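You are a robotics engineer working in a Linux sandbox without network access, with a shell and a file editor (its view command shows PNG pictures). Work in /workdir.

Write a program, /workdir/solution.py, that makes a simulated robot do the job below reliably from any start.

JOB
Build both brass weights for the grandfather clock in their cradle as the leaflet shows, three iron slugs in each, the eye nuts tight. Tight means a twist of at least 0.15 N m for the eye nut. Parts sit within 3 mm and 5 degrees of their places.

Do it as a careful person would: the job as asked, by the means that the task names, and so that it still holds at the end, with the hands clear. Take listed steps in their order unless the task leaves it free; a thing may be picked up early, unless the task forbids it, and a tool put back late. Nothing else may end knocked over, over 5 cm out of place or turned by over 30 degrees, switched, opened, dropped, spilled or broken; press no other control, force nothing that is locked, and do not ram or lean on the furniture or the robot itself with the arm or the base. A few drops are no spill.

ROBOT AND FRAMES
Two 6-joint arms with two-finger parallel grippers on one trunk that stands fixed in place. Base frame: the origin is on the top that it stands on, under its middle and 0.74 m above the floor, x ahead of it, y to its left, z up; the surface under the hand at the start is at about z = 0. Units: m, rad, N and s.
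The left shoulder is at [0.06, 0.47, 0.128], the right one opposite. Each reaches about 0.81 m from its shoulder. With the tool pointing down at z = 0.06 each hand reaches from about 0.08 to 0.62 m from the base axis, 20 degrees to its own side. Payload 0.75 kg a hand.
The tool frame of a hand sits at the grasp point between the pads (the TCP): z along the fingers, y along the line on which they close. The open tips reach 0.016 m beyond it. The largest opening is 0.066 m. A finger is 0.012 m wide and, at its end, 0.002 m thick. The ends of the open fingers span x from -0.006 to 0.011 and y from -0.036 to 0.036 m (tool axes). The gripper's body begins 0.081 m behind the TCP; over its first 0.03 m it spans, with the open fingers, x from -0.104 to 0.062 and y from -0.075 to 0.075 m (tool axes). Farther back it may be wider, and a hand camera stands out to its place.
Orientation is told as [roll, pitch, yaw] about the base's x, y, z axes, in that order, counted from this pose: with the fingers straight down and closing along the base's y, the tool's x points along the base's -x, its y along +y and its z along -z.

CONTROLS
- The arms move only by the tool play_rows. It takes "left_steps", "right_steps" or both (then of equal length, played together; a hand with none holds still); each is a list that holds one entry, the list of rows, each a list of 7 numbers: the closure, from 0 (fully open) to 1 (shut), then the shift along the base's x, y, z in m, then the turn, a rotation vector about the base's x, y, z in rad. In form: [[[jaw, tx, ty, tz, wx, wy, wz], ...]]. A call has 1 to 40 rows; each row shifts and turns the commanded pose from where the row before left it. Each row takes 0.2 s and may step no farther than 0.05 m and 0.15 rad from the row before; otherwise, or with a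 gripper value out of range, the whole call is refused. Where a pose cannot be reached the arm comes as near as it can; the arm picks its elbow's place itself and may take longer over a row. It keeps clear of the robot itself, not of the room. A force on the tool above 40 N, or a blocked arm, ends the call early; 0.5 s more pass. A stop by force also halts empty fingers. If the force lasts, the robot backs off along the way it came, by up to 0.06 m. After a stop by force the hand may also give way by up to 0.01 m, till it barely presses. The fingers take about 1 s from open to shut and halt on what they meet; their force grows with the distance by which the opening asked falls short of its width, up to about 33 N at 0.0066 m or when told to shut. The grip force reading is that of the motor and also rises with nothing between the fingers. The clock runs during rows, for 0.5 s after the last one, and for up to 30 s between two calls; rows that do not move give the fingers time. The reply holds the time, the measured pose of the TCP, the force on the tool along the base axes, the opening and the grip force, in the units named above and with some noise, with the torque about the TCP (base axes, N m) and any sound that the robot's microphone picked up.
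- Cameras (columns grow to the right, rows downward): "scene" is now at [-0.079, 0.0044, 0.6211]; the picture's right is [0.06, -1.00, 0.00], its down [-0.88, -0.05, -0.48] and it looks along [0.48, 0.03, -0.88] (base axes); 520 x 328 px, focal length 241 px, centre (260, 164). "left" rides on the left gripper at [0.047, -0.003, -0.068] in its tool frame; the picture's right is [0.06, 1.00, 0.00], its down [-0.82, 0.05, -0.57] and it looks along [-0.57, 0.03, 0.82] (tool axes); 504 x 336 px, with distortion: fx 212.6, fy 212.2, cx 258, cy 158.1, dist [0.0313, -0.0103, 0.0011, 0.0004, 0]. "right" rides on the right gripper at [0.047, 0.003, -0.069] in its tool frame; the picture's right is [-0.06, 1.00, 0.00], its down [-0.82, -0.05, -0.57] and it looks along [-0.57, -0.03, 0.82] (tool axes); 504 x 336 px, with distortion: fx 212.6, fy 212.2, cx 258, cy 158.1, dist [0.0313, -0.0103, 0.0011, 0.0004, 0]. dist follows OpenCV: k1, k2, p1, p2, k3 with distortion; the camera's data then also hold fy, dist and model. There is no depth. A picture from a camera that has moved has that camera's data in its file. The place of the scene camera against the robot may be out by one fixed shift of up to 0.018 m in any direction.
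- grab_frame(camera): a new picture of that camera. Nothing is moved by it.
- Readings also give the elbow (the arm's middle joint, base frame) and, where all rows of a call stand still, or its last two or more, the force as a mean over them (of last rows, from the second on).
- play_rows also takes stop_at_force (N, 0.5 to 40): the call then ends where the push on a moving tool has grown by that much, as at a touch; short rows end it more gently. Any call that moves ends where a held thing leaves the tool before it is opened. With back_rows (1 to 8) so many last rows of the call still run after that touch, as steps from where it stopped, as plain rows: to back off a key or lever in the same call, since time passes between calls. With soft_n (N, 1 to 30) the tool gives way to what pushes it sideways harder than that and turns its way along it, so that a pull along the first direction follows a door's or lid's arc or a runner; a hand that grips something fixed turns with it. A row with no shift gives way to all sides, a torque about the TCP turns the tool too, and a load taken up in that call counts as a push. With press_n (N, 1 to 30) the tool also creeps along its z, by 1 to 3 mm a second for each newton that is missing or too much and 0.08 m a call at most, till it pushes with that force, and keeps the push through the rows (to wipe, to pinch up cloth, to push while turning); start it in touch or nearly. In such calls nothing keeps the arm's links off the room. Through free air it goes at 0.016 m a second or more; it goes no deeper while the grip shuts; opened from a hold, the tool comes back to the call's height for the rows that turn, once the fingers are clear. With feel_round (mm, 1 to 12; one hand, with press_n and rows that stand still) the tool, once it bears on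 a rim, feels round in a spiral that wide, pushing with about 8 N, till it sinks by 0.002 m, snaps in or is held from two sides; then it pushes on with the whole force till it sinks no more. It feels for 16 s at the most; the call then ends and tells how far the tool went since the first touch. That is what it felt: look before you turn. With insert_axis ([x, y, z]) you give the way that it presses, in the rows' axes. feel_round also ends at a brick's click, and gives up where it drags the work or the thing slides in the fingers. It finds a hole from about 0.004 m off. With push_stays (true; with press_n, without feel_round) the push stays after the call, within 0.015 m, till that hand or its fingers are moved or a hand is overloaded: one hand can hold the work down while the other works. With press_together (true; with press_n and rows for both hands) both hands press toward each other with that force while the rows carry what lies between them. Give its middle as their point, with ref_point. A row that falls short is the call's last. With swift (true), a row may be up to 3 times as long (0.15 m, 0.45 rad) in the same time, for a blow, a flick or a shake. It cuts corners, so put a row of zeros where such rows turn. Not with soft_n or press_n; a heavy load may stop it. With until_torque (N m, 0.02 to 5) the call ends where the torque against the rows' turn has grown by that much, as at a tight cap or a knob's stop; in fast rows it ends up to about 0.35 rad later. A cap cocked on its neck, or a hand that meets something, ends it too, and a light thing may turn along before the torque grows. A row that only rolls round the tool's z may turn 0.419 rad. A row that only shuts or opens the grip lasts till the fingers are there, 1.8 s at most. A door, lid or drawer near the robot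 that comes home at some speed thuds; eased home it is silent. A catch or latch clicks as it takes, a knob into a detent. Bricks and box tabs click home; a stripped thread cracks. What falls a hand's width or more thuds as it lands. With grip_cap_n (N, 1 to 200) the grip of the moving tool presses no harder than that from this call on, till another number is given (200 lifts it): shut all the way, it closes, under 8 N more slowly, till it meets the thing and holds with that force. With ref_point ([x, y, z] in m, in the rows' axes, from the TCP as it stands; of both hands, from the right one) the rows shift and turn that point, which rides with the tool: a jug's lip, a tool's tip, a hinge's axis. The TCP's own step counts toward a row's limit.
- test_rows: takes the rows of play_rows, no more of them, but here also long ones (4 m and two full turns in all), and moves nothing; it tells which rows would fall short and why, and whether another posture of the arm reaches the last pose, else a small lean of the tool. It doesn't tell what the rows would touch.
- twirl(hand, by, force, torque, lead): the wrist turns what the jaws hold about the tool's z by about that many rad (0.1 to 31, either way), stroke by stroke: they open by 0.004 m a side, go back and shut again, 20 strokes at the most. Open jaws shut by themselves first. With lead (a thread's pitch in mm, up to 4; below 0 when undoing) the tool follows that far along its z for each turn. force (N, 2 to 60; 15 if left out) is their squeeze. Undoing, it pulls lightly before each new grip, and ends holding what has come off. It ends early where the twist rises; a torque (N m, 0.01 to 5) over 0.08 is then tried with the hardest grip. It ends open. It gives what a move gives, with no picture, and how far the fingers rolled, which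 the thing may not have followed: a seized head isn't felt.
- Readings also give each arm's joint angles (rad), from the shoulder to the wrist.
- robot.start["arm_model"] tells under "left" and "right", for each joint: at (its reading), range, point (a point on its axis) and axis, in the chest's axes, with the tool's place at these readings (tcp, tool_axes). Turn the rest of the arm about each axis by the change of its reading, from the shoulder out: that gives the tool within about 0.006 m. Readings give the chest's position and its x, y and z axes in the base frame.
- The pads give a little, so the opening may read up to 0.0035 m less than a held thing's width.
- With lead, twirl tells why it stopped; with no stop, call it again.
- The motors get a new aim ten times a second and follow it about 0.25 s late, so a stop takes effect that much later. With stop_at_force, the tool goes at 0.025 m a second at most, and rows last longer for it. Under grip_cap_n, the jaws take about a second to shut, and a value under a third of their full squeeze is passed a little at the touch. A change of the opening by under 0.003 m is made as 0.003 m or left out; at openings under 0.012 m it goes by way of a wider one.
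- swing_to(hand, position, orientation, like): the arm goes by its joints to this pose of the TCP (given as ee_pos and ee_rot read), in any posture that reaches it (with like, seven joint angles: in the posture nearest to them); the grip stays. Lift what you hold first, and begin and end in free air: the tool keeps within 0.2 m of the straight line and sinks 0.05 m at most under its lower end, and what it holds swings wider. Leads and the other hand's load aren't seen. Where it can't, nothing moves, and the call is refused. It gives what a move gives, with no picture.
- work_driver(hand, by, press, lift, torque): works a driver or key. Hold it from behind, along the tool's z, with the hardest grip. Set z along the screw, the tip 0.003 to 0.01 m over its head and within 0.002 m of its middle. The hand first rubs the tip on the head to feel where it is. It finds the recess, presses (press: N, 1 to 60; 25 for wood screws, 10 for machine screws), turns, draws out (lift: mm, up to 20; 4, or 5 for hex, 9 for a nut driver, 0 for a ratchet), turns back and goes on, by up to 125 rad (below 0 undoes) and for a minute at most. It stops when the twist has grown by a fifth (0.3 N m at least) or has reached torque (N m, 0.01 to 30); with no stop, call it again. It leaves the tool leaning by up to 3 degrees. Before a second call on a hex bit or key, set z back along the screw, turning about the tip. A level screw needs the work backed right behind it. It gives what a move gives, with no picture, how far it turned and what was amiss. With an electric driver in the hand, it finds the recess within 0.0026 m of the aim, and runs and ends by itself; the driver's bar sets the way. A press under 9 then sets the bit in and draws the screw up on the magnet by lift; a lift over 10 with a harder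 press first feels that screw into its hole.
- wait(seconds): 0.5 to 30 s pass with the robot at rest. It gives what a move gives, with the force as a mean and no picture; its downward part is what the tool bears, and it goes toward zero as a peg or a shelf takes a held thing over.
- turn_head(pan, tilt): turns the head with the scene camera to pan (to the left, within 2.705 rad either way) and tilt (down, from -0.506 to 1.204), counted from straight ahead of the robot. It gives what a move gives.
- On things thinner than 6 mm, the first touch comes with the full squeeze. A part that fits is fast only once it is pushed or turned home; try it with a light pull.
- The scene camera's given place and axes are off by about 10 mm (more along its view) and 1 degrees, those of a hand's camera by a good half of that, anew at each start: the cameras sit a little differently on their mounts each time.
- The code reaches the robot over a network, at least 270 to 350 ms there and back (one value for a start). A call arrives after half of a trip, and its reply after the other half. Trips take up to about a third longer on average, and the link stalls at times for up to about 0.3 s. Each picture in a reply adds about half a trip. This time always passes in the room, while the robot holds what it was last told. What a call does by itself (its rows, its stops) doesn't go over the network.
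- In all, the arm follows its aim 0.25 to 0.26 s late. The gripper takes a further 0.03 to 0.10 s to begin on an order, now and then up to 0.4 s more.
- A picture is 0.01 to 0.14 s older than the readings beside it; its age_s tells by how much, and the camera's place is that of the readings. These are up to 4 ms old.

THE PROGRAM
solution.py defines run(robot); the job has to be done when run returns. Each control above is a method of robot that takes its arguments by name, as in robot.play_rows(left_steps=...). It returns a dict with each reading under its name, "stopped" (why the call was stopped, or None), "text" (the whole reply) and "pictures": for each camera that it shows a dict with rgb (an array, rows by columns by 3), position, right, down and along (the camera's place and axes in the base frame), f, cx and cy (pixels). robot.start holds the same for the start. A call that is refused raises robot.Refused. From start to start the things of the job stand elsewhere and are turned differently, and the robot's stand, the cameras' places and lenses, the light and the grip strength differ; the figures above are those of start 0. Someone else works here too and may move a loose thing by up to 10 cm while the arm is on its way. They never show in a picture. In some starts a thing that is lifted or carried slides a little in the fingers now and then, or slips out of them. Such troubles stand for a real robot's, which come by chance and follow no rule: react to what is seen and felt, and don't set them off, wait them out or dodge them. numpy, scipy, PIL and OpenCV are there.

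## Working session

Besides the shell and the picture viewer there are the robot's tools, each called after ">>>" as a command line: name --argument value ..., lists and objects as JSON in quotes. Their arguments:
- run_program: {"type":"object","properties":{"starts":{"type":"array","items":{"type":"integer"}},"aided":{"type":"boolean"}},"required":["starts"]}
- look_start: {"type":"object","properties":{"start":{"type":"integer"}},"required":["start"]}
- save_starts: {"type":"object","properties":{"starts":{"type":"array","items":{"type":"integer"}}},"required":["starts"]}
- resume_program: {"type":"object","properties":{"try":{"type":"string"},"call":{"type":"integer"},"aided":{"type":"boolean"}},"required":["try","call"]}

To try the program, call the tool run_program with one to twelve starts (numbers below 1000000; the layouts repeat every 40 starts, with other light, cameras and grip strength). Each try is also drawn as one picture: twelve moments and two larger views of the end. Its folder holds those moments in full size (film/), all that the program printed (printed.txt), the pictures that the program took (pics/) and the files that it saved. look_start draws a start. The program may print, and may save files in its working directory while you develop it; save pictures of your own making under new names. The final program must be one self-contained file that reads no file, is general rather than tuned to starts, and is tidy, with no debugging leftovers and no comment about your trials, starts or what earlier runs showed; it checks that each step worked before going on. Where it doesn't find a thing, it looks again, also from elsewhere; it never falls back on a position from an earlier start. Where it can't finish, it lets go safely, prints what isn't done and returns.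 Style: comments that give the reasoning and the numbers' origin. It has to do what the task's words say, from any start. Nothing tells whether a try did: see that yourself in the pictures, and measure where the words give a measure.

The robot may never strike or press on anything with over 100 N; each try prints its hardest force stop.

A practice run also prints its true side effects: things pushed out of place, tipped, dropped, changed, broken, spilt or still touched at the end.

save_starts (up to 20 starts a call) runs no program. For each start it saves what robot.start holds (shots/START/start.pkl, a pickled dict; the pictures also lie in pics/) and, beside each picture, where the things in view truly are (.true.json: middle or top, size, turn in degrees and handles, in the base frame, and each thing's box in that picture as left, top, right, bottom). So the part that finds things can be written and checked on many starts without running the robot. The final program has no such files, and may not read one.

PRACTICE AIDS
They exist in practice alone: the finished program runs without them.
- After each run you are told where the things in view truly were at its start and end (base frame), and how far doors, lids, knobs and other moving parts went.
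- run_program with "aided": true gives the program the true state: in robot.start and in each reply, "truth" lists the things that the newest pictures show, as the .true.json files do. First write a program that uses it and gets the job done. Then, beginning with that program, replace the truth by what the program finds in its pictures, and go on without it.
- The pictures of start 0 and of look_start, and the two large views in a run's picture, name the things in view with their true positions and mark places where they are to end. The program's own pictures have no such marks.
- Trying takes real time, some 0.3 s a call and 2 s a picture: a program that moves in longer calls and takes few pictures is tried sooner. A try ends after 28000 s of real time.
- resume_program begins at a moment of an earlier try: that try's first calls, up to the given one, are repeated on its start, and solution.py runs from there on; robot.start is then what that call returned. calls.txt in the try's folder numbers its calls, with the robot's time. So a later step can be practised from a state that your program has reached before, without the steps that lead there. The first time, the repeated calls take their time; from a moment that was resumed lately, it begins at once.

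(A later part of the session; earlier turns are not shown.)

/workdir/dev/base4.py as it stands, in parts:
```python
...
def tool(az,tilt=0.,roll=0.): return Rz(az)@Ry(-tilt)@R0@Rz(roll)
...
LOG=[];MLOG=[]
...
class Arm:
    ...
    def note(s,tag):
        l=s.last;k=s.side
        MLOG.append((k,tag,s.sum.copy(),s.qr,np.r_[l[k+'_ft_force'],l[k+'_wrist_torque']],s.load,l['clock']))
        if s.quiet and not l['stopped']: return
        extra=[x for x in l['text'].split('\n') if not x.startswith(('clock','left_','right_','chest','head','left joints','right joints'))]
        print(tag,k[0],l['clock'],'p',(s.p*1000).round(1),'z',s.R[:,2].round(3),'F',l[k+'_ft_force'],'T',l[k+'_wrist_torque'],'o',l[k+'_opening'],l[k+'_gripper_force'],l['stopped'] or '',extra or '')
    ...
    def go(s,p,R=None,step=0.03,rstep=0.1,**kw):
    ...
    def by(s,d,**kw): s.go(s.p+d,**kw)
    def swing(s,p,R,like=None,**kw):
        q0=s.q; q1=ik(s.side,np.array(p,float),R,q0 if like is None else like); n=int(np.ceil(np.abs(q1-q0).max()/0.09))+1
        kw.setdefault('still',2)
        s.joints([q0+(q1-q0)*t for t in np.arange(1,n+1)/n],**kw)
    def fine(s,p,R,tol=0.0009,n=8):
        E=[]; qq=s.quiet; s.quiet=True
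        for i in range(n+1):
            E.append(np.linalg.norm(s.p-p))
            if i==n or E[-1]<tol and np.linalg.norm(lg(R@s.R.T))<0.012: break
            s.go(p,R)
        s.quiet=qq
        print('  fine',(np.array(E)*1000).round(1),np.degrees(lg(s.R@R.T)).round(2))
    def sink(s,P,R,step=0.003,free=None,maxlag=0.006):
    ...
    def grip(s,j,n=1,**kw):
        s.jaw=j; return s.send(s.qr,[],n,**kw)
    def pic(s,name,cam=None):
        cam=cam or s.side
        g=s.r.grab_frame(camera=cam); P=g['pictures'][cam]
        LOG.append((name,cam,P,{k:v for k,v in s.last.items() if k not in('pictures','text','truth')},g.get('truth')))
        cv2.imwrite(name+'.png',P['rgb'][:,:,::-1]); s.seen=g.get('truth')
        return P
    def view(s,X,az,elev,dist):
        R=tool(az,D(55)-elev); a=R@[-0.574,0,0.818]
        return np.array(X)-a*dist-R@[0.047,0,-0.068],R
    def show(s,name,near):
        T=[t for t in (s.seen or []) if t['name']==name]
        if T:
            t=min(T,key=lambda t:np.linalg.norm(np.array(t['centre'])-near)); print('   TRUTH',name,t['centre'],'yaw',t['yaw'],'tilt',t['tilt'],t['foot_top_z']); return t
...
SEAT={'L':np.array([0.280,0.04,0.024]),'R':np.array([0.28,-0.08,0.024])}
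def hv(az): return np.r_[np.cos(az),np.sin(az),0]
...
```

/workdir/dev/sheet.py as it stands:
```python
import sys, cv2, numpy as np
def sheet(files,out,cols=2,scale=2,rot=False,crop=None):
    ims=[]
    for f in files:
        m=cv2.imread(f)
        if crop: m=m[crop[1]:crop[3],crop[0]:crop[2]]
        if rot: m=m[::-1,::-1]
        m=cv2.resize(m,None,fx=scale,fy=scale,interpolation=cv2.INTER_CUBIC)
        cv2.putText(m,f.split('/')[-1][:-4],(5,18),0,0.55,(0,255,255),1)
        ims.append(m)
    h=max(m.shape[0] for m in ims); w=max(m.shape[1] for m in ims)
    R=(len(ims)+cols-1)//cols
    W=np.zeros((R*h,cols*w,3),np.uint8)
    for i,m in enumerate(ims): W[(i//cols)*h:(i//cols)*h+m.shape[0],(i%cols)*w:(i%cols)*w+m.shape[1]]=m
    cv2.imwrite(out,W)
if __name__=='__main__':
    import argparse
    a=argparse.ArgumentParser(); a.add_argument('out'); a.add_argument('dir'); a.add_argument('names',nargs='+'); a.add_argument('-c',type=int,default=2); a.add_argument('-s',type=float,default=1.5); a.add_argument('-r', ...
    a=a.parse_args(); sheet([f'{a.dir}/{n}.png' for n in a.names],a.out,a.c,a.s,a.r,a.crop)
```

>>> resume_program --try "012_start0" --call 122 --aided true

```text
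start 0: the program ran to its end; ended at 585 s after 288 calls; force stops 0; side effects: none; picture: runs/014_start0/film.png
truly, at the start (base frame, m): weight spindle middle [0.492, 0.391, 0.087], turned 69.0 degrees; iron slug middle [0.175, 0.237, 0.021], turned 1.0 degrees; iron slug middle [0.268, 0.457, 0.021], turned -2.0 degrees; iron slug middle [0.162, 0.009, 0.021], turned 44.0 degrees; brass shell middle [0.364, -0.131, 0.069], turned -153.0 degrees; brass top middle [0.351, -0.426, 0.008], turned -176.0 degrees; weight spindle middle [0.16, 0.117, 0.087], turned -7.0 degrees; iron slug middle [-0.003, 0.132, 0.021], turned -162.0 degrees; iron slug middle [0.257, 0.262, 0.021], turned -21.0 degrees; iron slug middle [0.383, -0.034, 0.021], turned -165.0 degrees; brass shell middle [0.429, -0.305, 0.069], turned -112.0 degrees; brass top middle [0.103, -0.12, 0.008], turned 139.0 degrees; eye nut middle [0.208, -0.379, 0.006], turned -3.0 degrees; eye nut middle [0.193, -0.086, 0.006], turned -95.0 degrees; parts board middle [0.39, 0.26, 0.009], turned -90.0 degrees; leaflet middle [0.558, 0.031, 0.133], turned -91.0 degrees
truly, at the end (base frame, m): weight spindle middle [0.28, 0.04, 0.097], turned 0.0 degrees; iron slug middle [0.268, 0.457, 0.021], turned -2.0 degrees; brass shell middle [0.364, -0.131, 0.069], turned -153.0 degrees; brass top middle [0.28, -0.079, 0.169], turned -128.0 degrees; weight spindle middle [0.28, -0.08, 0.097], turned 0.0 degrees; iron slug middle [-0.003, 0.132, 0.021], turned -162.0 degrees; iron slug middle [0.383, -0.034, 0.021], turned -165.0 degrees; brass shell middle [0.28, -0.079, 0.098], turned -81.0 degrees; brass top middle [0.103, -0.12, 0.008], turned 139.0 degrees; eye nut middle [0.208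, -0.379, 0.006], turned -3.0 degrees; eye nut middle [0.193, -0.086, 0.006], turned -95.0 degrees; leaflet middle [0.558, 0.031, 0.133], turned -91.0 degrees; parts board middle [0.39, 0.26, 0.009], turned -90.0 degrees
1 p [282.1 -85.6 255.1] z [ 0.427 -0.522 -0.739] F [-1.1, 3.6, -3.7] T [-0.06, -0.03, 0.05] o 0.0655 0.1  
   TRUTH iron slug [0.28, -0.08, 0.138] yaw 73.0 tilt 0 [0.117, 0.159]
   TRUTH weight spindle [0.28, 0.04, 0.097] yaw 0.0 tilt 0 [0.01, 0.185]
CALLS 169
  sink -0.6,1.6,13.2|2.0 0.1,-0.4,10.8|2.5 0.2,-0.8,7.2|2.0 1.7,-1.2,4.0|3.4 0.7,0.1,1.5|3.3 0.4,-1.4,-0.3|1.7
  fine [1.5 1.2 0.8] [-0.45 -0.11 -0.21]
lift [-1.1907  0.0328 25.7376] 0.0549 [ 0.2  1.6 -6.6]
  sink -0.6,0.2,9.4|1.9 -1.2,-0.3,6.9|1.4 0.0,-0.6,3.4|2.0 0.8,-1.8,2.6|-0.2 2.0,-1.7,0.6|1.9 -0.1,-0.2,0.2|1.5
   TRUTH brass shell [0.279, -0.083, 0.239] yaw -81.0 tilt 2 [0.169, 0.309]
  in hand [ -0.8795  -2.7722 -43.1669]
  fine [5.2 4.9 2.9 1.8 0.9] [-0.09  0.19 -0.12]
  sink 0.7,0.7,25.0|0.7 -0.2,-0.8,21.8|0.3 0.1,-0.7,20.9|1.4 0.3,-0.8,18.4|0.7 0.5,-1.0,15.7|1.1 0.3,-1.0,13.1|1.0 0.4,-1.4,9.4|1.5 0.5,-1.2,7.5|2.1 0.7,-1.1,4.9|1.9 0.7,-1.4,2.4|1.6 0.4,-1.8,-0.6|1.1
  sink 1.1,-0.7,85.0|2.3 0.3,-0.3,69.5|1.5 0.0,0.3,54.8|1.1 -0.3,-0.9,41.0|2.4 -0.8,0.1,25.1|2.6 -0.2,-0.4,12.2|1.5 0.2,0.6,-2.1|2.0
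  sink 0.3,0.6,17.7|1.7 0.3,0.5,16.0|2.0 0.4,0.1,14.0|1.9 0.4,0.1,12.2|1.5 0.3,-0.1,11.1|2.5 0.5,0.4,11.0|3.3 1.4,1.5,10.6|4.3 1.8,1.8,10.6|7.1
   TRUTH brass shell [0.28, -0.079, 0.098] yaw -81.0 tilt 0 [0.029, 0.167]
   TRUTH brass shell [0.28, -0.079, 0.098] yaw -81.0 tilt 0 [0.029, 0.167]
CALLS 231
  sink -0.5,-1.3,12.0|2.4 0.4,0.1,9.1|3.2 -1.9,-3.1,5.4|0.7 -1.9,-2.4,4.4|2.7 -0.9,3.5,1.1|2.9 -0.7,2.4,0.7|11.8 -0.1,0.7,1.0|12.5 0.2,0.2,0.5|27.0
  fine [0.6 0.7] [ 0.16 -0.   -0.4 ]
lift [-1.4985 -3.7574  3.4299] 0.0547 [ 1.4 -1.7 -5.2]
  sink -1.7,0.5,9.5|0.6 -1.4,0.8,6.7|1.6 1.2,0.4,3.3|1.6 1.0,-0.7,0.1|1.2
   TRUTH brass top [0.278, -0.085, 0.2] yaw -128.0 tilt 0 [0.193, 0.208]
  in hand [ -3.0141  -4.3394 -13.0538]
  fine [6.7 1.1 3.7 2.9 2.2 2.9 2.7 3.6 2.8] [-0.24 -0.14 -0.58]
  sink 0.8,1.6,38.8|-1.2 0.4,1.6,38.3|0.2 1.1,-1.2,36.1|-0.3 0.1,-0.5,35.6|1.4 -1.2,0.1,34.3|0.0 -1.1,0.5,34.3|1.4 -1.2,0.6,33.2|1.9 -1.6,-0.0,30.3|2.3 -1.4,-0.2,28.8|2.3 -1.5,-0.1,27.3|2.7 -1.4,0.2,24.8|2.5 -1.3,-0.0,22.8|2.8 -1.3,-0.1,20.5|1.7 -1.1,-0.4,18.8|2.5 -1.1,-0.3,16.9|2.5 -1.3,-0.3,14.8|3.2 -1.4,-0.1,13.7|2.3 -1.3,0.1,13.2|5.0 -1.2,0.6,12.7|5.3 -1.0,0.6,11.7|6.4 -0.6,0.8,11.6|9.8
   TRUTH brass top [0.28, -0.079, 0.169] yaw -128.0 tilt 0 [0.161, 0.176]
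   TRUTH brass top [0.28, -0.079, 0.169] yaw -128.0 tilt 0 [0.161, 0.176]
   TRUTH brass shell [0.28, -0.079, 0.098] yaw -81.0 tilt 0 [0.029, 0.167]
CALLS 291
```

```bash
cd /workdir; head -52 runs/014_start0/printed.txt | cut -c1-260 | grep -v '^ l '; tail -2 runs/014_start0/calls.txt; python3 dev/sheet.py pics/s1.png runs/014_start0 sh_own sh_obs top_own top_obs top_obs4 top_close -c 2 -s 1.5 -r
```

```text
  sink 1.8,0.7,11.3|3.7 -0.3,0.1,8.2|2.9 -0.5,-0.3,6.3|2.5 -1.5,-0.3,3.9|3.9 2.9,0.6,0.9|3.9 -0.2,-0.1,-0.7|2.5
  fine [0.7] [ 0.12 -0.25 -0.01]
lift [-2.7522 -0.495  22.1782] 0.0482 [  1.2  -0.4 -11.1]
  sink -2.3,0.0,2.4|-2.4 -0.2,0.3,1.7|-2.7 0.1,0.2,1.8|-3.3 -0.4,0.3,-0.2|-2.4
   TRUTH iron slug [0.282, -0.08, 0.215] yaw 14.0 tilt 1 [0.194, 0.236]
  in hand [ 2.3728 -0.313  -4.7525]
  fine [4.3 2.4 1.2 1.2 1.2 1.2 2.7 4.4 2.8] [-0.42 -0.22 -0.11]
  sink -0.3,0.8,22.8|-4.1 -0.1,0.6,19.9|-2.2 -0.1,0.5,16.9|-2.1 0.1,0.2,13.9|-2.5 0.7,0.1,11.2|-2.3 0.4,0.5,7.3|-2.3 0.3,0.3,4.9|-1.6 0.2,0.8,0.9|-2.3 0.3,0.6,0.4|-1.9
  sink -0.5,-0.5,114.0|-1.5 -0.5,1.0,98.4|-1.8 -0.8,-0.5,83.4|-1.6 -0.4,0.3,67.6|-2.6 -0.8,0.4,53.1|-1.2 1.7,0.6,37.7|-2.5 0.2,0.1,22.4|-1.3 -0.9,0.7,7.3|-1.7 -0.4,-0.6,-1.2|-0.9
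  sink -0.5,-0.6,12.4|-2.0 -0.8,-0.6,9.5|-0.1 -0.8,-1.1,9.4|0.5 -0.8,-1.2,9.3|5.4
   TRUTH iron slug [0.281, -0.081, 0.054] yaw 14.0 tilt 0 [0.033, 0.075]
   TRUTH weight spindle [0.28, -0.08, 0.097] yaw 0.0 tilt 0 [0.01, 0.185]
   TRUTH iron slug [0.281, -0.081, 0.054] yaw 14.0 tilt 0 [0.033, 0.075]
   TRUTH weight spindle [0.28, 0.04, 0.097] yaw 0.0 tilt 0 [0.01, 0.185]
  sink -0.5,-0.7,35.1|1.4 -1.2,-1.6,34.1|2.6 1.0,0.3,33.6|1.1 -0.5,-2.8,34.1|0.7
  fine [34.2 32.8 30.7 30.  28.5 28.   2.1  3.5  1.6] [ 0.25 -0.17 -0.39]
lift [ 1.0903 -5.4871 29.087 ] 0.0483 [ -1.2  -1.3 -11.3]
  sink -1.2,-0.7,7.6|-2.8 -1.7,-1.8,-1.0|-2.6
   TRUTH iron slug [0.283, -0.085, 0.214] yaw -26.0 tilt 0 [0.193, 0.235]
  in hand [ 4.708  -3.1919 -5.0066]
  fine [6.6 5.3 1.9 1.8 1.3 0.8] [-0.13 -0.24  0.28]
  sink 0.5,0.9,21.7|-4.5 0.5,0.1,20.9|-2.8 0.5,0.6,18.8|-4.2 -0.1,0.8,17.1|-2.7 -0.5,0.7,14.4|-2.8 -0.7,0.8,10.8|-3.0 0.1,1.7,9.6|-5.2 0.2,1.6,9.6|-2.9 -0.2,1.3,6.7|-2.3 -0.5,1.2,4.3|-2.2 -0.6,1.4,2.3|-1.9 -0.9,1.5,-0.9|-2.4
  sink -0.8,1.3,71.2|-2.1 -0.6,-0.8,54.1|-2.0 -0.2,-0.1,39.9|-2.0 -0.4,-0.5,25.5|-2.0 0.2,0.1,10.7|-0.8 0.3,0.3,0.3|-0.5
  sink -0.1,0.1,14.2|-2.0 -0.2,0.6,10.6|-1.1 -0.1,0.1,9.9|2.2 0.0,-0.2,9.7|2.0
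   TRUTH iron slug [0.281, -0.08, 0.096] yaw -25.0 tilt 0 [0.075, 0.117]
   TRUTH weight spindle [0.28, -0.079, 0.097] yaw 0.0 tilt 0 [0.01, 0.185]
   TRUTH iron slug [0.281, -0.079, 0.096] yaw -24.0 tilt 0 [0.075, 0.117]
   TRUTH weight spindle [0.28, 0.04, 0.097] yaw 0.0 tilt 0 [0.01, 0.185]
  sink -1.0,-0.2,10.9|2.7 2.2,1.6,7.4|1.4 3.0,2.7,3.5|2.2 2.0,1.2,2.9|2.4 0.8,-0.1,3.8|2.4
  fine [3.8 2.9 3.5 6.9 4.6 4.2 4.3 3.5 3.8] [-0.18  0.38 -0.92]
lift [-1.4443 -2.646   1.7655] 0.0475 [-0.1 -1.4 -3.6]
  sink -1.6,-1.2,1.9|-2.8 -0.6,-0.7,-0.1|-3.1
   TRUTH iron slug [0.278, -0.077, 0.211] yaw 72.0 tilt 1 [0.189, 0.232]
  in hand [-1.3665  3.703  -8.9084]
  fine [5.3 5.9 5.7 2.6 0.8] [ 0.27 -0.02  0.12]
  sink 0.8,-0.8,24.2|-2.8 0.7,-1.0,22.7|-2.0 -0.2,0.2,14.5|-2.1 0.2,0.2,12.8|-2.7 0.0,0.2,9.8|-2.5 -0.3,0.6,6.2|-2.4 -0.3,0.5,3.6|-3.0 -0.5,0.5,1.1|-2.6 -0.7,0.5,-0.1|-2.3
  sink -0.3,0.5,27.4|-1.6 -0.7,0.3,12.4|-1.8 -1.2,0.4,0.7|-1.2 -0.6,0.3,-1.7|-4.0
  sink -0.1,0.1,11.4|-2.3 0.1,-0.6,10.1|-1.5 0.1,-1.1,10.1|0.9
   TRUTH iron slug [0.281, -0.081, 0.138] yaw 72.0 tilt 0 [0.117, 0.159]
   TRUTH weight spindle [0.28, -0.08, 0.097] yaw 1.0 tilt 0 [0.01, 0.185]
409 584.3 s play_rows
410 584.6 s grab_frame
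```

View /workdir/pics/s1.png

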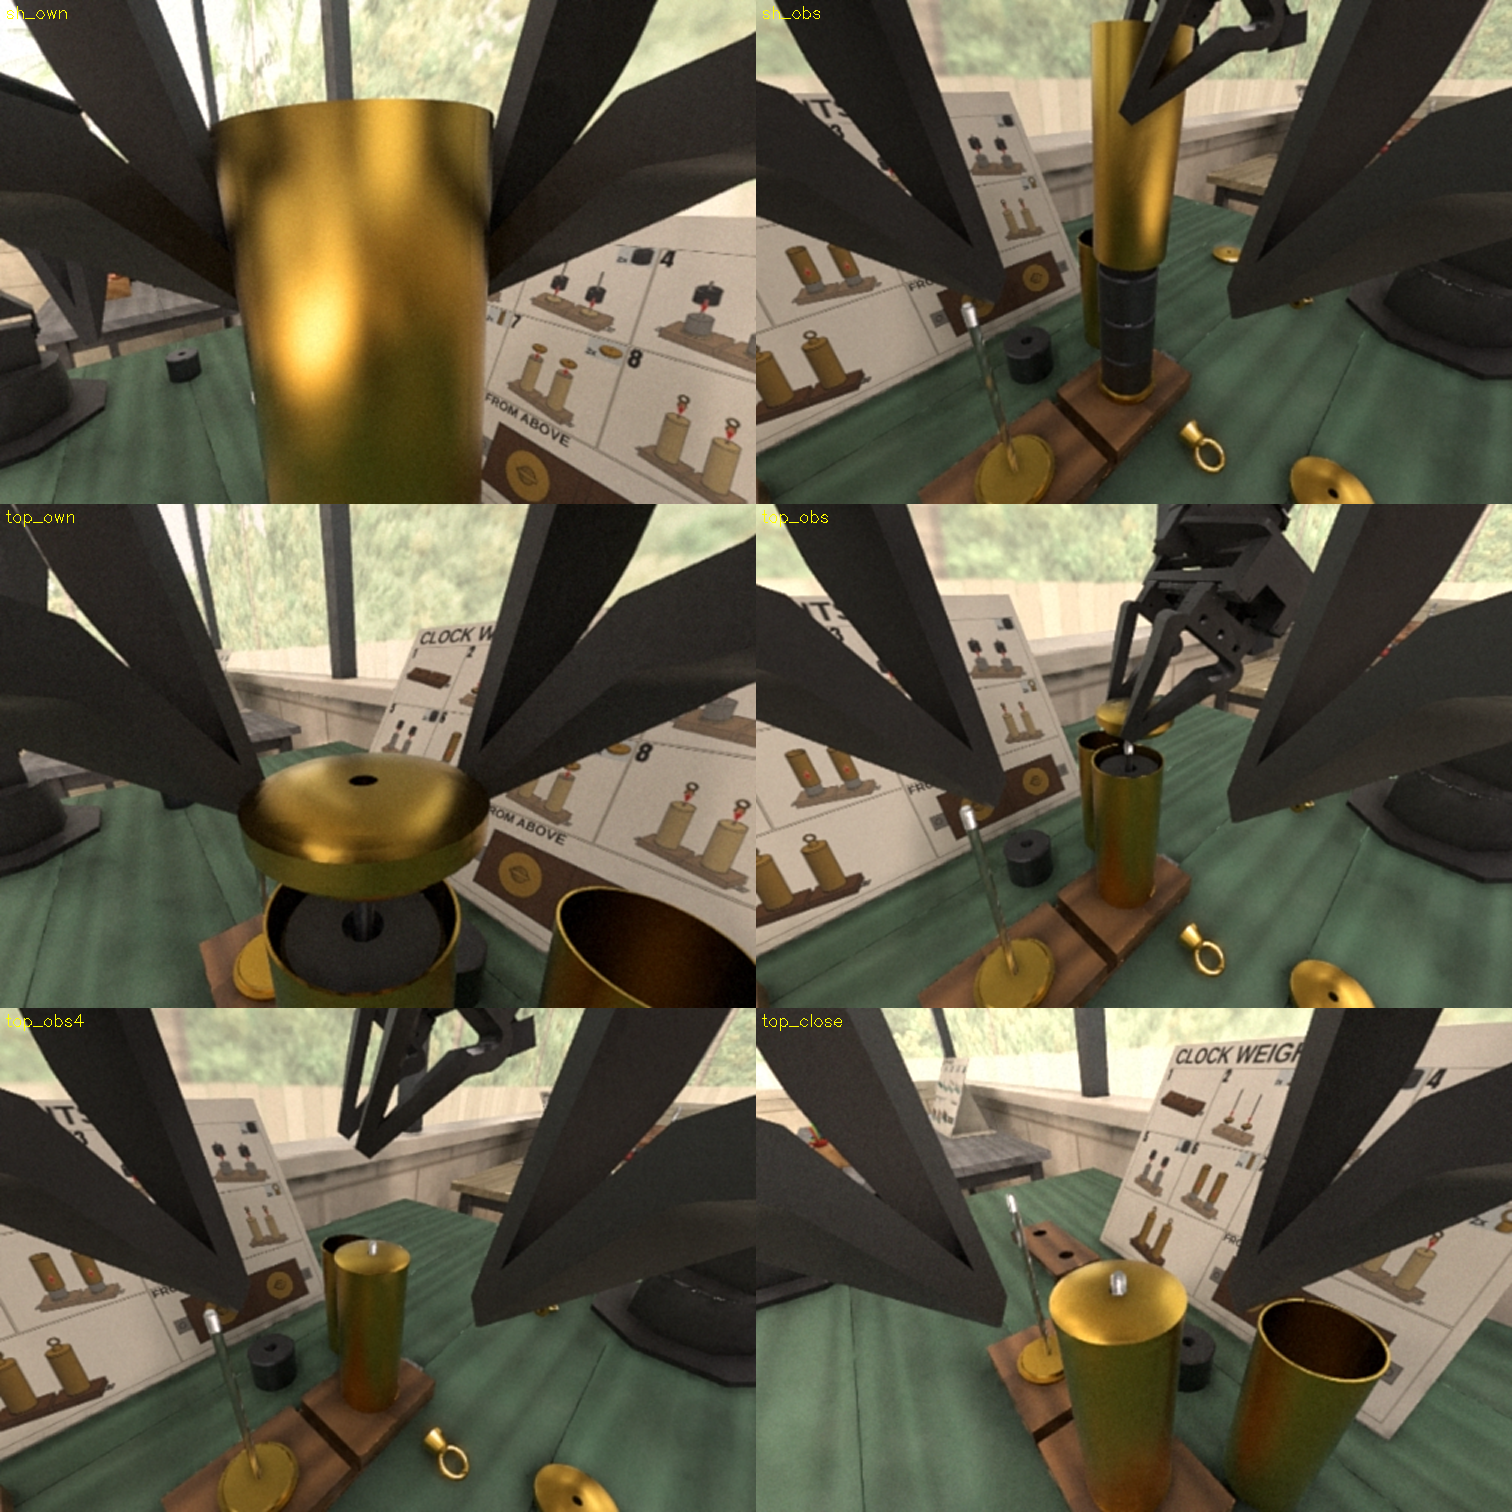

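```bash
cd /workdir; cat dev/base4.py - > solution.py <<'E'
def main(robot):
    L=Arm(robot,'left'); A=Arm(robot,'right'); L.quiet=A.quiet=True; S=SEAT['R']; t=D(42)
    A.by(UP*0.06); az=D(87); C=np.array([0.2087,-0.3655,0.009])
    R=tool(az,t); P=C-R[:,2]*0.0115
    A.swing(P+UP*0.2,R); print(A.q); A.go(P+UP*0.05,R); A.grip(0.4); A.go(P+UP*0.015,R); A.sink(P,R); A.fine(P,R); A.pic('n_pre'); print(A.q)
    A.quiet=False; A.grip(1,grip_cap_n=200); A.pic('n_grip'); A.show('eye nut',C); A.go(P+UP*0.1,R); A.pic('n_up'); A.show('eye nut',A.p)
    R=tool(az,-t); B=np.array([0.25,-0.33,0.0]); P=B+UP*0.0105-R[:,2]*0.0115
    A.go(P+UP*0.1,R); print(A.q); A.go(P+UP*0.04,R); A.pic('n_turned'); A.show('eye nut',A.p); A.go(P+UP*0.015,R); A.sink(P-UP*0.01,R,step=0.002,maxlag=0.004)
    A.pic('n_down'); A.show('eye nut',A.p); A.grip(0.62); A.pic('n_rel'); A.show('eye nut',A.p); A.grip(0.3); A.by(-R[:,2]*0.04); A.by(UP*0.08)
    A.go(*A.view(B+UP*0.02,D(60),D(50),0.14)); A.pic('n_stand'); A.show('eye nut',B)
    print('CALLS',len(MLOG)+len(LOG))
E
```

```text
(no output)
```

>>> resume_program --try "014_start0" --call 410 --aided true

```text
start 0: the program ran to its end; ended at 656 s after 45 calls; force stops 4, the hardest at 48 N; side effects: none; picture: runs/015_start0/film.png
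truly, at the start (base frame, m): weight spindle middle [0.492, 0.391, 0.087], turned 69.0 degrees; iron slug middle [0.175, 0.237, 0.021], turned 1.0 degrees; iron slug middle [0.268, 0.457, 0.021], turned -2.0 degrees; iron slug middle [0.162, 0.009, 0.021], turned 44.0 degrees; brass shell middle [0.364, -0.131, 0.069], turned -153.0 degrees; brass top middle [0.351, -0.426, 0.008], turned -176.0 degrees; weight spindle middle [0.16, 0.117, 0.087], turned -7.0 degrees; iron slug middle [-0.003, 0.132, 0.021], turned -162.0 degrees; iron slug middle [0.257, 0.262, 0.021], turned -21.0 degrees; iron slug middle [0.383, -0.034, 0.021], turned -165.0 degrees; brass shell middle [0.429, -0.305, 0.069], turned -112.0 degrees; brass top middle [0.103, -0.12, 0.008], turned 139.0 degrees; eye nut middle [0.208, -0.379, 0.006], turned -3.0 degrees; eye nut middle [0.193, -0.086, 0.006], turned -95.0 degrees; parts board middle [0.39, 0.26, 0.009], turned -90.0 degrees; leaflet middle [0.558, 0.031, 0.133], turned -91.0 degrees
truly, at the end (base frame, m): weight spindle middle [0.28, 0.04, 0.097], turned 0.0 degrees; iron slug middle [0.268, 0.457, 0.021], turned -2.0 degrees; iron slug middle [-0.018, -0.148, 0.021], turned 167.0 degrees; brass shell middle [0.364, -0.131, 0.069], turned -153.0 degrees; brass top middle [0.325, -0.17, 0.008], turned -143.0 degrees; weight spindle middle [0.28, -0.079, 0.097], turned 0.0 degrees; iron slug middle [-0.003, 0.132, 0.021], turned -162.0 degrees; iron slug middle [0.28, -0.08, 0.096], turned -25.0 degrees; iron slug middle [0.383, -0.034, 0.021], turned -165.0 degrees; brass shell middle [0.28, -0.08, 0.098], turned -82.0 degrees; brass top middle [0.103, -0.12, 0.008], turned 139.0 degrees; eye nut middle [0.208, -0.379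, 0.006], turned -3.0 degrees; eye nut middle [0.193, -0.086, 0.006], turned -95.0 degrees
627  0.7407  1.6463 -1.7682]
  sink -0.0,-0.0,60.0|1.5 -0.0,0.1,59.9|-0.2 -0.1,0.1,59.8|1.3
  fine [59.8 59.8 59.7 59.7 59.7 59.6 59.6 59.6 59.5] [ 0.26  0.45 -0.11]
[-0.2547 -0.4551  2.7496  0.7932  1.175  -2.2115]
 r 618.7 p [ 207.8 -372.7   77.1] z [ 0.03   0.672 -0.74 ] F [1.4, -0.4, -0.3] T [0.04, -0.02, -0.07] o 0.0 25.8  ['stops so far: 4, the hardest at 48 N']
   TRUTH eye nut [0.208, -0.379, 0.006] yaw -3.0 tilt 103 [-0.008, 0.021]
 r 620.8 p [ 209.7 -373.6  116.8] z [ 0.041  0.666 -0.744] F [-0.3, -0.6, -2.6] T [0.03, -0.15, -0.03] o 0.0 26.1  ['stops so far: 4, the hardest at 48 N']
   TRUTH eye nut [0.208, -0.379, 0.006] yaw -3.0 tilt 103 [-0.008, 0.021]
 r 625.5 p [ 252.1 -324.6  119.3] z [-0.04  -0.673 -0.739] F [-2.7, -4.6, 0.3] T [0.15, 0.03, 0.04] o 0.0 25.7  ['stops so far: 4, the hardest at 48 N']
[ 0.9502  0.0918  2.0197 -0.3696  1.68   -0.4982]
 r 627.1 p [ 252.7 -321.7   61. ] z [-0.033 -0.671 -0.741] F [1.3, 0.6, 2.4] T [-0.02, 0.08, -0.01] o 0.0 26.4  ['stops so far: 4, the hardest at 48 N']
   TRUTH eye nut [0.208, -0.379, 0.006] yaw -3.0 tilt 103 [-0.008, 0.021]
 r 629.0 p [ 250.7 -322.1   33.8] z [-0.033 -0.667 -0.744] F [1.5, 1.0, 2.4] T [-0.02, 0.09, 0.0] o 0.0 25.8  ['stops so far: 4, the hardest at 48 N']
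  sink -1.3,-0.2,22.5|1.4 -1.5,-0.3,21.0|1.5 -1.4,-0.6,17.8|2.1 -0.4,-0.1,15.5|1.7 0.9,0.9,13.2|0.7 1.5,1.8,11.7|1.2 -0.1,-0.2,9.3|1.5 -0.1,-0.5,8.7|2.6 -0.3,-0.7,6.5|2.0 -0.4,-0.8,6.1|8.5 -0.4,-0.7,6.0|13.9 -0.4,-0.7,6.0|17.1
   TRUTH eye nut [0.208, -0.379, 0.006] yaw -3.0 tilt 103 [-0.008, 0.021]
 r 647.0 p [ 238.4 -322.4   15. ] z [-0.057 -0.685 -0.727] F [-15.3, 1.7, 25.1] T [-0.43, -0.02, -0.07] o 0.0222 0.0  ['stops so far: 4, the hardest at 48 N']
   TRUTH eye nut [0.208, -0.379, 0.006] yaw -3.0 tilt 103 [-0.008, 0.021]
 r 649.0 p [ 231.6 -321.5   15.4] z [-0.072 -0.688 -0.722] F [-21.2, 0.9, 23.5] T [-0.54, -0.02, -0.39] o 0.0431 0.0  ['stops so far: 4, the hardest at 48 N']
 r 650.5 p [ 253.4 -296.5   34.7] z [-0.035 -0.671 -0.741] F [-0.6, -0.8, -4.0] T [0.07, -0.1, -0.02] o 0.0464 0.0  ['stops so far: 4, the hardest at 48 N']
 r 652.2 p [ 251.8 -294.   115.5] z [-0.041 -0.672 -0.739] F [0.4, -0.8, -2.9] T [0.1, -0.01, -0.01] o 0.0464 0.0  ['stops so far: 4, the hardest at 48 N']
 r 655.3 p [ 232.2 -361.    68. ] z [ 0.059  0.079 -0.995] F [2.4, 2.5, 0.7] T [-0.06, 0.05, -0.06] o 0.0464 0.1  ['stops so far: 4, the hardest at 48 N']
   TRUTH eye nut [0.208, -0.379, 0.006] yaw -3.0 tilt 103 [-0.008, 0.021]
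CALLS 45
```

```bash
cd /workdir; head -12 runs/015_start0/printed.txt | cut -c1-260; tail -1 runs/015_start0/calls.txt; python3 dev/sheet.py pics/s1.png runs/015_start0 n_pre n_grip n_up n_down n_rel n_stand -c 3 -s 2.2 -r --crop 130 50 380 250
```

```text
[-0.248  -0.707   2.3627  0.7407  1.6463 -1.7682]
  sink -0.0,-0.0,60.0|1.5 -0.0,0.1,59.9|-0.2 -0.1,0.1,59.8|1.3
  fine [59.8 59.8 59.7 59.7 59.7 59.6 59.6 59.6 59.5] [ 0.26  0.45 -0.11]
[-0.2547 -0.4551  2.7496  0.7932  1.175  -2.2115]
 r 618.7 p [ 207.8 -372.7   77.1] z [ 0.03   0.672 -0.74 ] F [1.4, -0.4, -0.3] T [0.04, -0.02, -0.07] o 0.0 25.8  ['stops so far: 4, the hardest at 48 N']
   TRUTH eye nut [0.208, -0.379, 0.006] yaw -3.0 tilt 103 [-0.008, 0.021]
 r 620.8 p [ 209.7 -373.6  116.8] z [ 0.041  0.666 -0.744] F [-0.3, -0.6, -2.6] T [0.03, -0.15, -0.03] o 0.0 26.1  ['stops so far: 4, the hardest at 48 N']
   TRUTH eye nut [0.208, -0.379, 0.006] yaw -3.0 tilt 103 [-0.008, 0.021]
 r 625.5 p [ 252.1 -324.6  119.3] z [-0.04  -0.673 -0.739] F [-2.7, -4.6, 0.3] T [0.15, 0.03, 0.04] o 0.0 25.7  ['stops so far: 4, the hardest at 48 N']
[ 0.9502  0.0918  2.0197 -0.3696  1.68   -0.4982]
 r 627.1 p [ 252.7 -321.7   61. ] z [-0.033 -0.671 -0.741] F [1.3, 0.6, 2.4] T [-0.02, 0.08, -0.01] o 0.0 26.4  ['stops so far: 4, the hardest at 48 N']
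   TRUTH eye nut [0.208, -0.379, 0.006] yaw -3.0 tilt 103 [-0.008, 0.021]
455 655.8 s grab_frame
```

View /workdir/pics/s1.png

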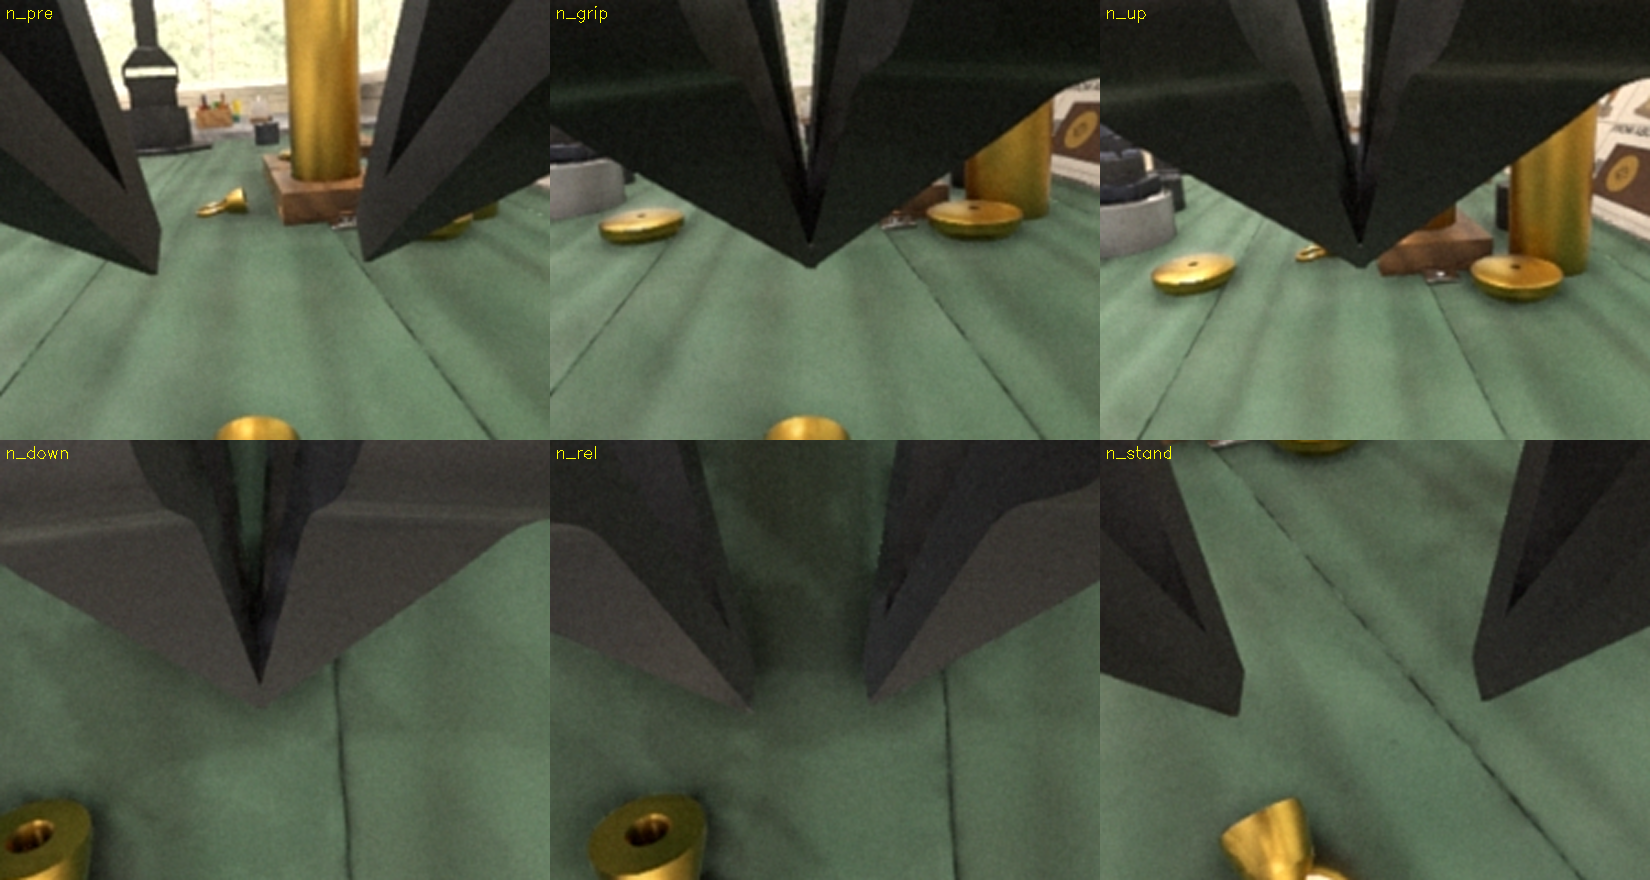

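```bash
cd /workdir; cat dev/base4.py - > solution.py <<'E'
def main(robot):
    L=Arm(robot,'left'); A=Arm(robot,'right'); L.quiet=A.quiet=True; S=SEAT['R']; t=D(42)
    A.by(UP*0.1); A.go([0.25,-0.3,0.28],tool(D(60),0)); az=D(87); C=np.array([0.2087,-0.3655,0.009])
    R=tool(az,0); P=C+UP*0.009
    A.go(P+UP*0.1,R); A.grip(0.4); A.go(P+UP*0.04,R); A.go(P+UP*0.015,R); A.sink(P,R); A.fine(P,R); A.grip(1); A.note('')
    A.by(UP*0.05); A.pic('n_v'); A.show('eye nut',A.p); P=np.array([0.3,-0.28,0.018]); A.go(P+UP*0.03,R); A.go(P+UP*0.012,R); A.sink(P,R); A.grip(0.4); A.by(UP*0.08); A.pic('n_laid'); T=A.show('eye nut',A.p)
    az=D(T['yaw']+90); C=np.r_[T['centre'][:2],0.009]+hv(az)*0.013
    R=tool(az,t); P=C-R[:,2]*0.0115
    A.go(P+UP*0.08,R); print(A.q); A.go(P+UP*0.04,R); A.go(P+UP*0.015,R); A.sink(P,R); A.fine(P,R); A.pic('n_pre'); print(A.q)
    A.quiet=False; A.grip(1,grip_cap_n=200); A.pic('n_grip'); A.show('eye nut',C); A.go(P+UP*0.08,R); A.pic('n_up'); A.show('eye nut',A.p)
    R=tool(az,-t); B=np.array([0.28,-0.36,0.0]); P=B+UP*0.0105-R[:,2]*0.0115
    A.go(P+UP*0.08,R); print(A.q); A.go(P+UP*0.04,R); A.pic('n_turned'); A.show('eye nut',A.p); A.go(P+UP*0.015,R); A.sink(P-UP*0.002,R,step=0.002,maxlag=0.003)
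    A.pic('n_down'); A.show('eye nut',A.p); A.grip(0.55); A.pic('n_rel'); A.show('eye nut',A.p); A.grip(0.2); A.by(-R[:,2]*0.04); A.by(UP*0.08)
    A.go(*A.view(B+UP*0.02,D(60),D(50),0.16)); A.pic('n_stand'); A.show('eye nut',B)
    print('CALLS',len(MLOG)+len(LOG))
E
```

```text
(no output)
```

>>> resume_program --try "014_start0" --call 410 --aided true

```text
start 0: the program ran to its end; ended at 660 s after 61 calls; force stops 0; side effects: none; picture: runs/016_start0/film.png
truly, at the start (base frame, m): weight spindle middle [0.492, 0.391, 0.087], turned 69.0 degrees; iron slug middle [0.175, 0.237, 0.021], turned 1.0 degrees; iron slug middle [0.268, 0.457, 0.021], turned -2.0 degrees; iron slug middle [0.162, 0.009, 0.021], turned 44.0 degrees; brass shell middle [0.364, -0.131, 0.069], turned -153.0 degrees; brass top middle [0.351, -0.426, 0.008], turned -176.0 degrees; weight spindle middle [0.16, 0.117, 0.087], turned -7.0 degrees; iron slug middle [-0.003, 0.132, 0.021], turned -162.0 degrees; iron slug middle [0.257, 0.262, 0.021], turned -21.0 degrees; iron slug middle [0.383, -0.034, 0.021], turned -165.0 degrees; brass shell middle [0.429, -0.305, 0.069], turned -112.0 degrees; brass top middle [0.103, -0.12, 0.008], turned 139.0 degrees; eye nut middle [0.208, -0.379, 0.006], turned -3.0 degrees; eye nut middle [0.193, -0.086, 0.006], turned -95.0 degrees; parts board middle [0.39, 0.26, 0.009], turned -90.0 degrees; leaflet middle [0.558, 0.031, 0.133], turned -91.0 degrees
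truly, at the end (base frame, m): weight spindle middle [0.28, 0.04, 0.097], turned 0.0 degrees; iron slug middle [0.268, 0.457, 0.021], turned -2.0 degrees; iron slug middle [-0.018, -0.148, 0.021], turned 167.0 degrees; brass shell middle [0.364, -0.131, 0.069], turned -153.0 degrees; brass top middle [0.325, -0.17, 0.008], turned -143.0 degrees; weight spindle middle [0.28, -0.079, 0.097], turned 0.0 degrees; iron slug middle [-0.003, 0.132, 0.021], turned -162.0 degrees; iron slug middle [0.28, -0.08, 0.096], turned -25.0 degrees; iron slug middle [0.383, -0.034, 0.021], turned -165.0 degrees; brass shell middle [0.28, -0.08, 0.098], turned -82.0 degrees; brass top middle [0.103, -0.12, 0.008], turned 139.0 degrees; eye nut middle [0.208, -0.379, 0.006], turned -3.0 degrees; eye nut middle [0.193, -0.086, 0.006], turned -95.0 degrees
: row 1 (row 1: joint 6 at its end (1 is at the shoulder); short by 0.02 m and 0.087 rad)', 'stops so far: 4, the hardest at 48 N']
   TRUTH eye nut [0.208, -0.379, 0.006] yaw -3.0 tilt 103 [-0.008, 0.021]
 r 643.1 p [ 238.5 -245.   210.4] z [ 0.351  0.3   -0.887] F [2.1, 0.2, 1.0] T [0.06, 0.02, 0.05] o 0.0 26.6  ['right hand out of reach, approached as far as the arm can: row 1 (row 1: joint 6 at its end (1 is at the shoulder); short by 0.009 m and 0.087 rad)', 'stops so far: 4, the hardest at 48 N']
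[ 0.9902 -0.5333  2.2009  2.9888 -1.0154 -2.9902]
 r 644.3 p [ 237.2 -245.7  208.8] z [ 0.352  0.288 -0.89 ] F [1.0, -1.4, 1.2] T [0.07, -0.03, 0.11] o 0.0 26.0  ['right hand out of reach, approached as far as the arm can: row 1 (row 1: joint 6 at its end (1 is at the shoulder); short by 0.011 m and 0.087 rad)', 'stops so far: 4, the hardest at 48 N']
   TRUTH eye nut [0.208, -0.379, 0.006] yaw -3.0 tilt 103 [-0.008, 0.021]
 r 645.9 p [ 237.3 -247.1  205.8] z [ 0.345  0.271 -0.898] F [1.3, -1.9, -0.4] T [0.07, -0.01, 0.11] o 0.0 25.9  ['right hand out of reach, approached as far as the arm can: row 1 (row 1: joint 6 at its end (1 is at the shoulder); short by 0.012 m and 0.087 rad)', 'stops so far: 4, the hardest at 48 N']
  sink -45.1,103.9,186.3|-1.2 -45.5,102.7,184.4|-3.2 -45.8,102.4,183.8|-2.9 -47.4,102.1,184.4|-3.1
   TRUTH eye nut [0.208, -0.379, 0.006] yaw -3.0 tilt 103 [-0.008, 0.021]
 r 652.8 p [ 233.4 -249.8  201.9] z [ 0.324  0.225 -0.919] F [-0.6, -1.0, -1.4] T [-0.01, 0.11, -0.08] o 0.03 0.1  ['stops so far: 4, the hardest at 48 N']
   TRUTH eye nut [0.208, -0.379, 0.006] yaw -3.0 tilt 103 [-0.008, 0.021]
 r 654.8 p [ 233.1 -250.1  202. ] z [ 0.324  0.225 -0.919] F [-0.3, -2.7, -2.4] T [0.01, -0.12, 0.09] o 0.053 0.0  ['stops so far: 4, the hardest at 48 N']
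 r 656.3 p [ 233.5 -222.2  230.8] z [ 0.32   0.227 -0.92 ] F [-0.4, -4.2, -3.8] T [0.04, 0.02, 0.12] o 0.053 0.2  ['stops so far: 4, the hardest at 48 N']
 r 658.1 p [ 234.  -220.   311.5] z [ 0.324  0.224 -0.919] F [-1.2, -3.1, -4.9] T [0.08, -0.09, -0.07] o 0.053 0.1  ['stops so far: 4, the hardest at 48 N']
 r 659.2 p [ 233.5 -219.2  310.6] z [ 0.323  0.227 -0.919] F [1.6, 4.2, 2.7] T [-0.06, 0.03, -0.06] o 0.053 0.0  ['right hand out of reach, approached as far as the arm can: row 1 (row 1: joint 6 at its end (1 is at the shoulder); short by 0.027 m and 0.035 rad)', 'stops so far: 4, the hardest at 48 N']
   TRUTH eye nut [0.208, -0.379, 0.006] yaw -3.0 tilt 103 [-0.008, 0.021]
CALLS 62
```

```bash
cd /workdir; head -12 runs/016_start0/printed.txt | cut -c1-200; tail -1 runs/016_start0/calls.txt; python3 dev/sheet.py pics/s1.png runs/016_start0 n_pre n_grip n_up n_down n_rel n_stand -c 3 -s 2 -r --crop 130 80 380 280
```

```text
  sink 80.4,140.7,150.9|0.0 78.6,139.4,150.3|0.8 76.1,138.5,149.7|0.6
  fine [217.7 215.4 212.  209.9 206.9 205.1 202.7 199.3 197.2] [ 19.34 -13.26 -38.66]
   TRUTH eye nut [0.208, -0.379, 0.006] yaw -3.0 tilt 103 [-0.008, 0.021]
  sink -35.8,45.9,178.1|-0.4 -36.5,46.0,178.0|-1.4
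   TRUTH eye nut [0.208, -0.379, 0.006] yaw -3.0 tilt 103 [-0.008, 0.021]
[ 0.9537 -0.4125  2.0191  2.9918 -1.1497 -2.992 ]
  sink 48.2,139.2,213.6|2.1 47.3,138.5,212.9|1.7
  fine [258.4 255.3 251.3 248.6 245.2 242.9 239.2 237.  234.8] [-16.11   1.16 -37.92]
[ 0.9895 -0.5242  2.1928  2.9867 -1.0195 -2.9849]
 r 639.8 p [ 238.8 -243.3  210.6] z [ 0.348  0.298 -0.889] F [-0.6, 3.5, 2.6] T [-0.1, 0.03, -0.07] o 0.0 25.7  ['stops so far: 4, the hardest at 48 N']
   TRUTH eye nut [0.208, -0.379, 0.006] yaw -3.0 tilt 103 [-0.008, 0.021]
 r 641.5 p [ 238.5 -244.5  210.7] z [ 0.351  0.3   -0.887] F [2.1, 2.6, 3.6] T [-0.08, 0.09, 0.05] o 0.0 26.0  ['right hand out of reach, approached as far as the arm can: row 1 (row 1: joint 6 at its
471 659.6 s grab_frame
```

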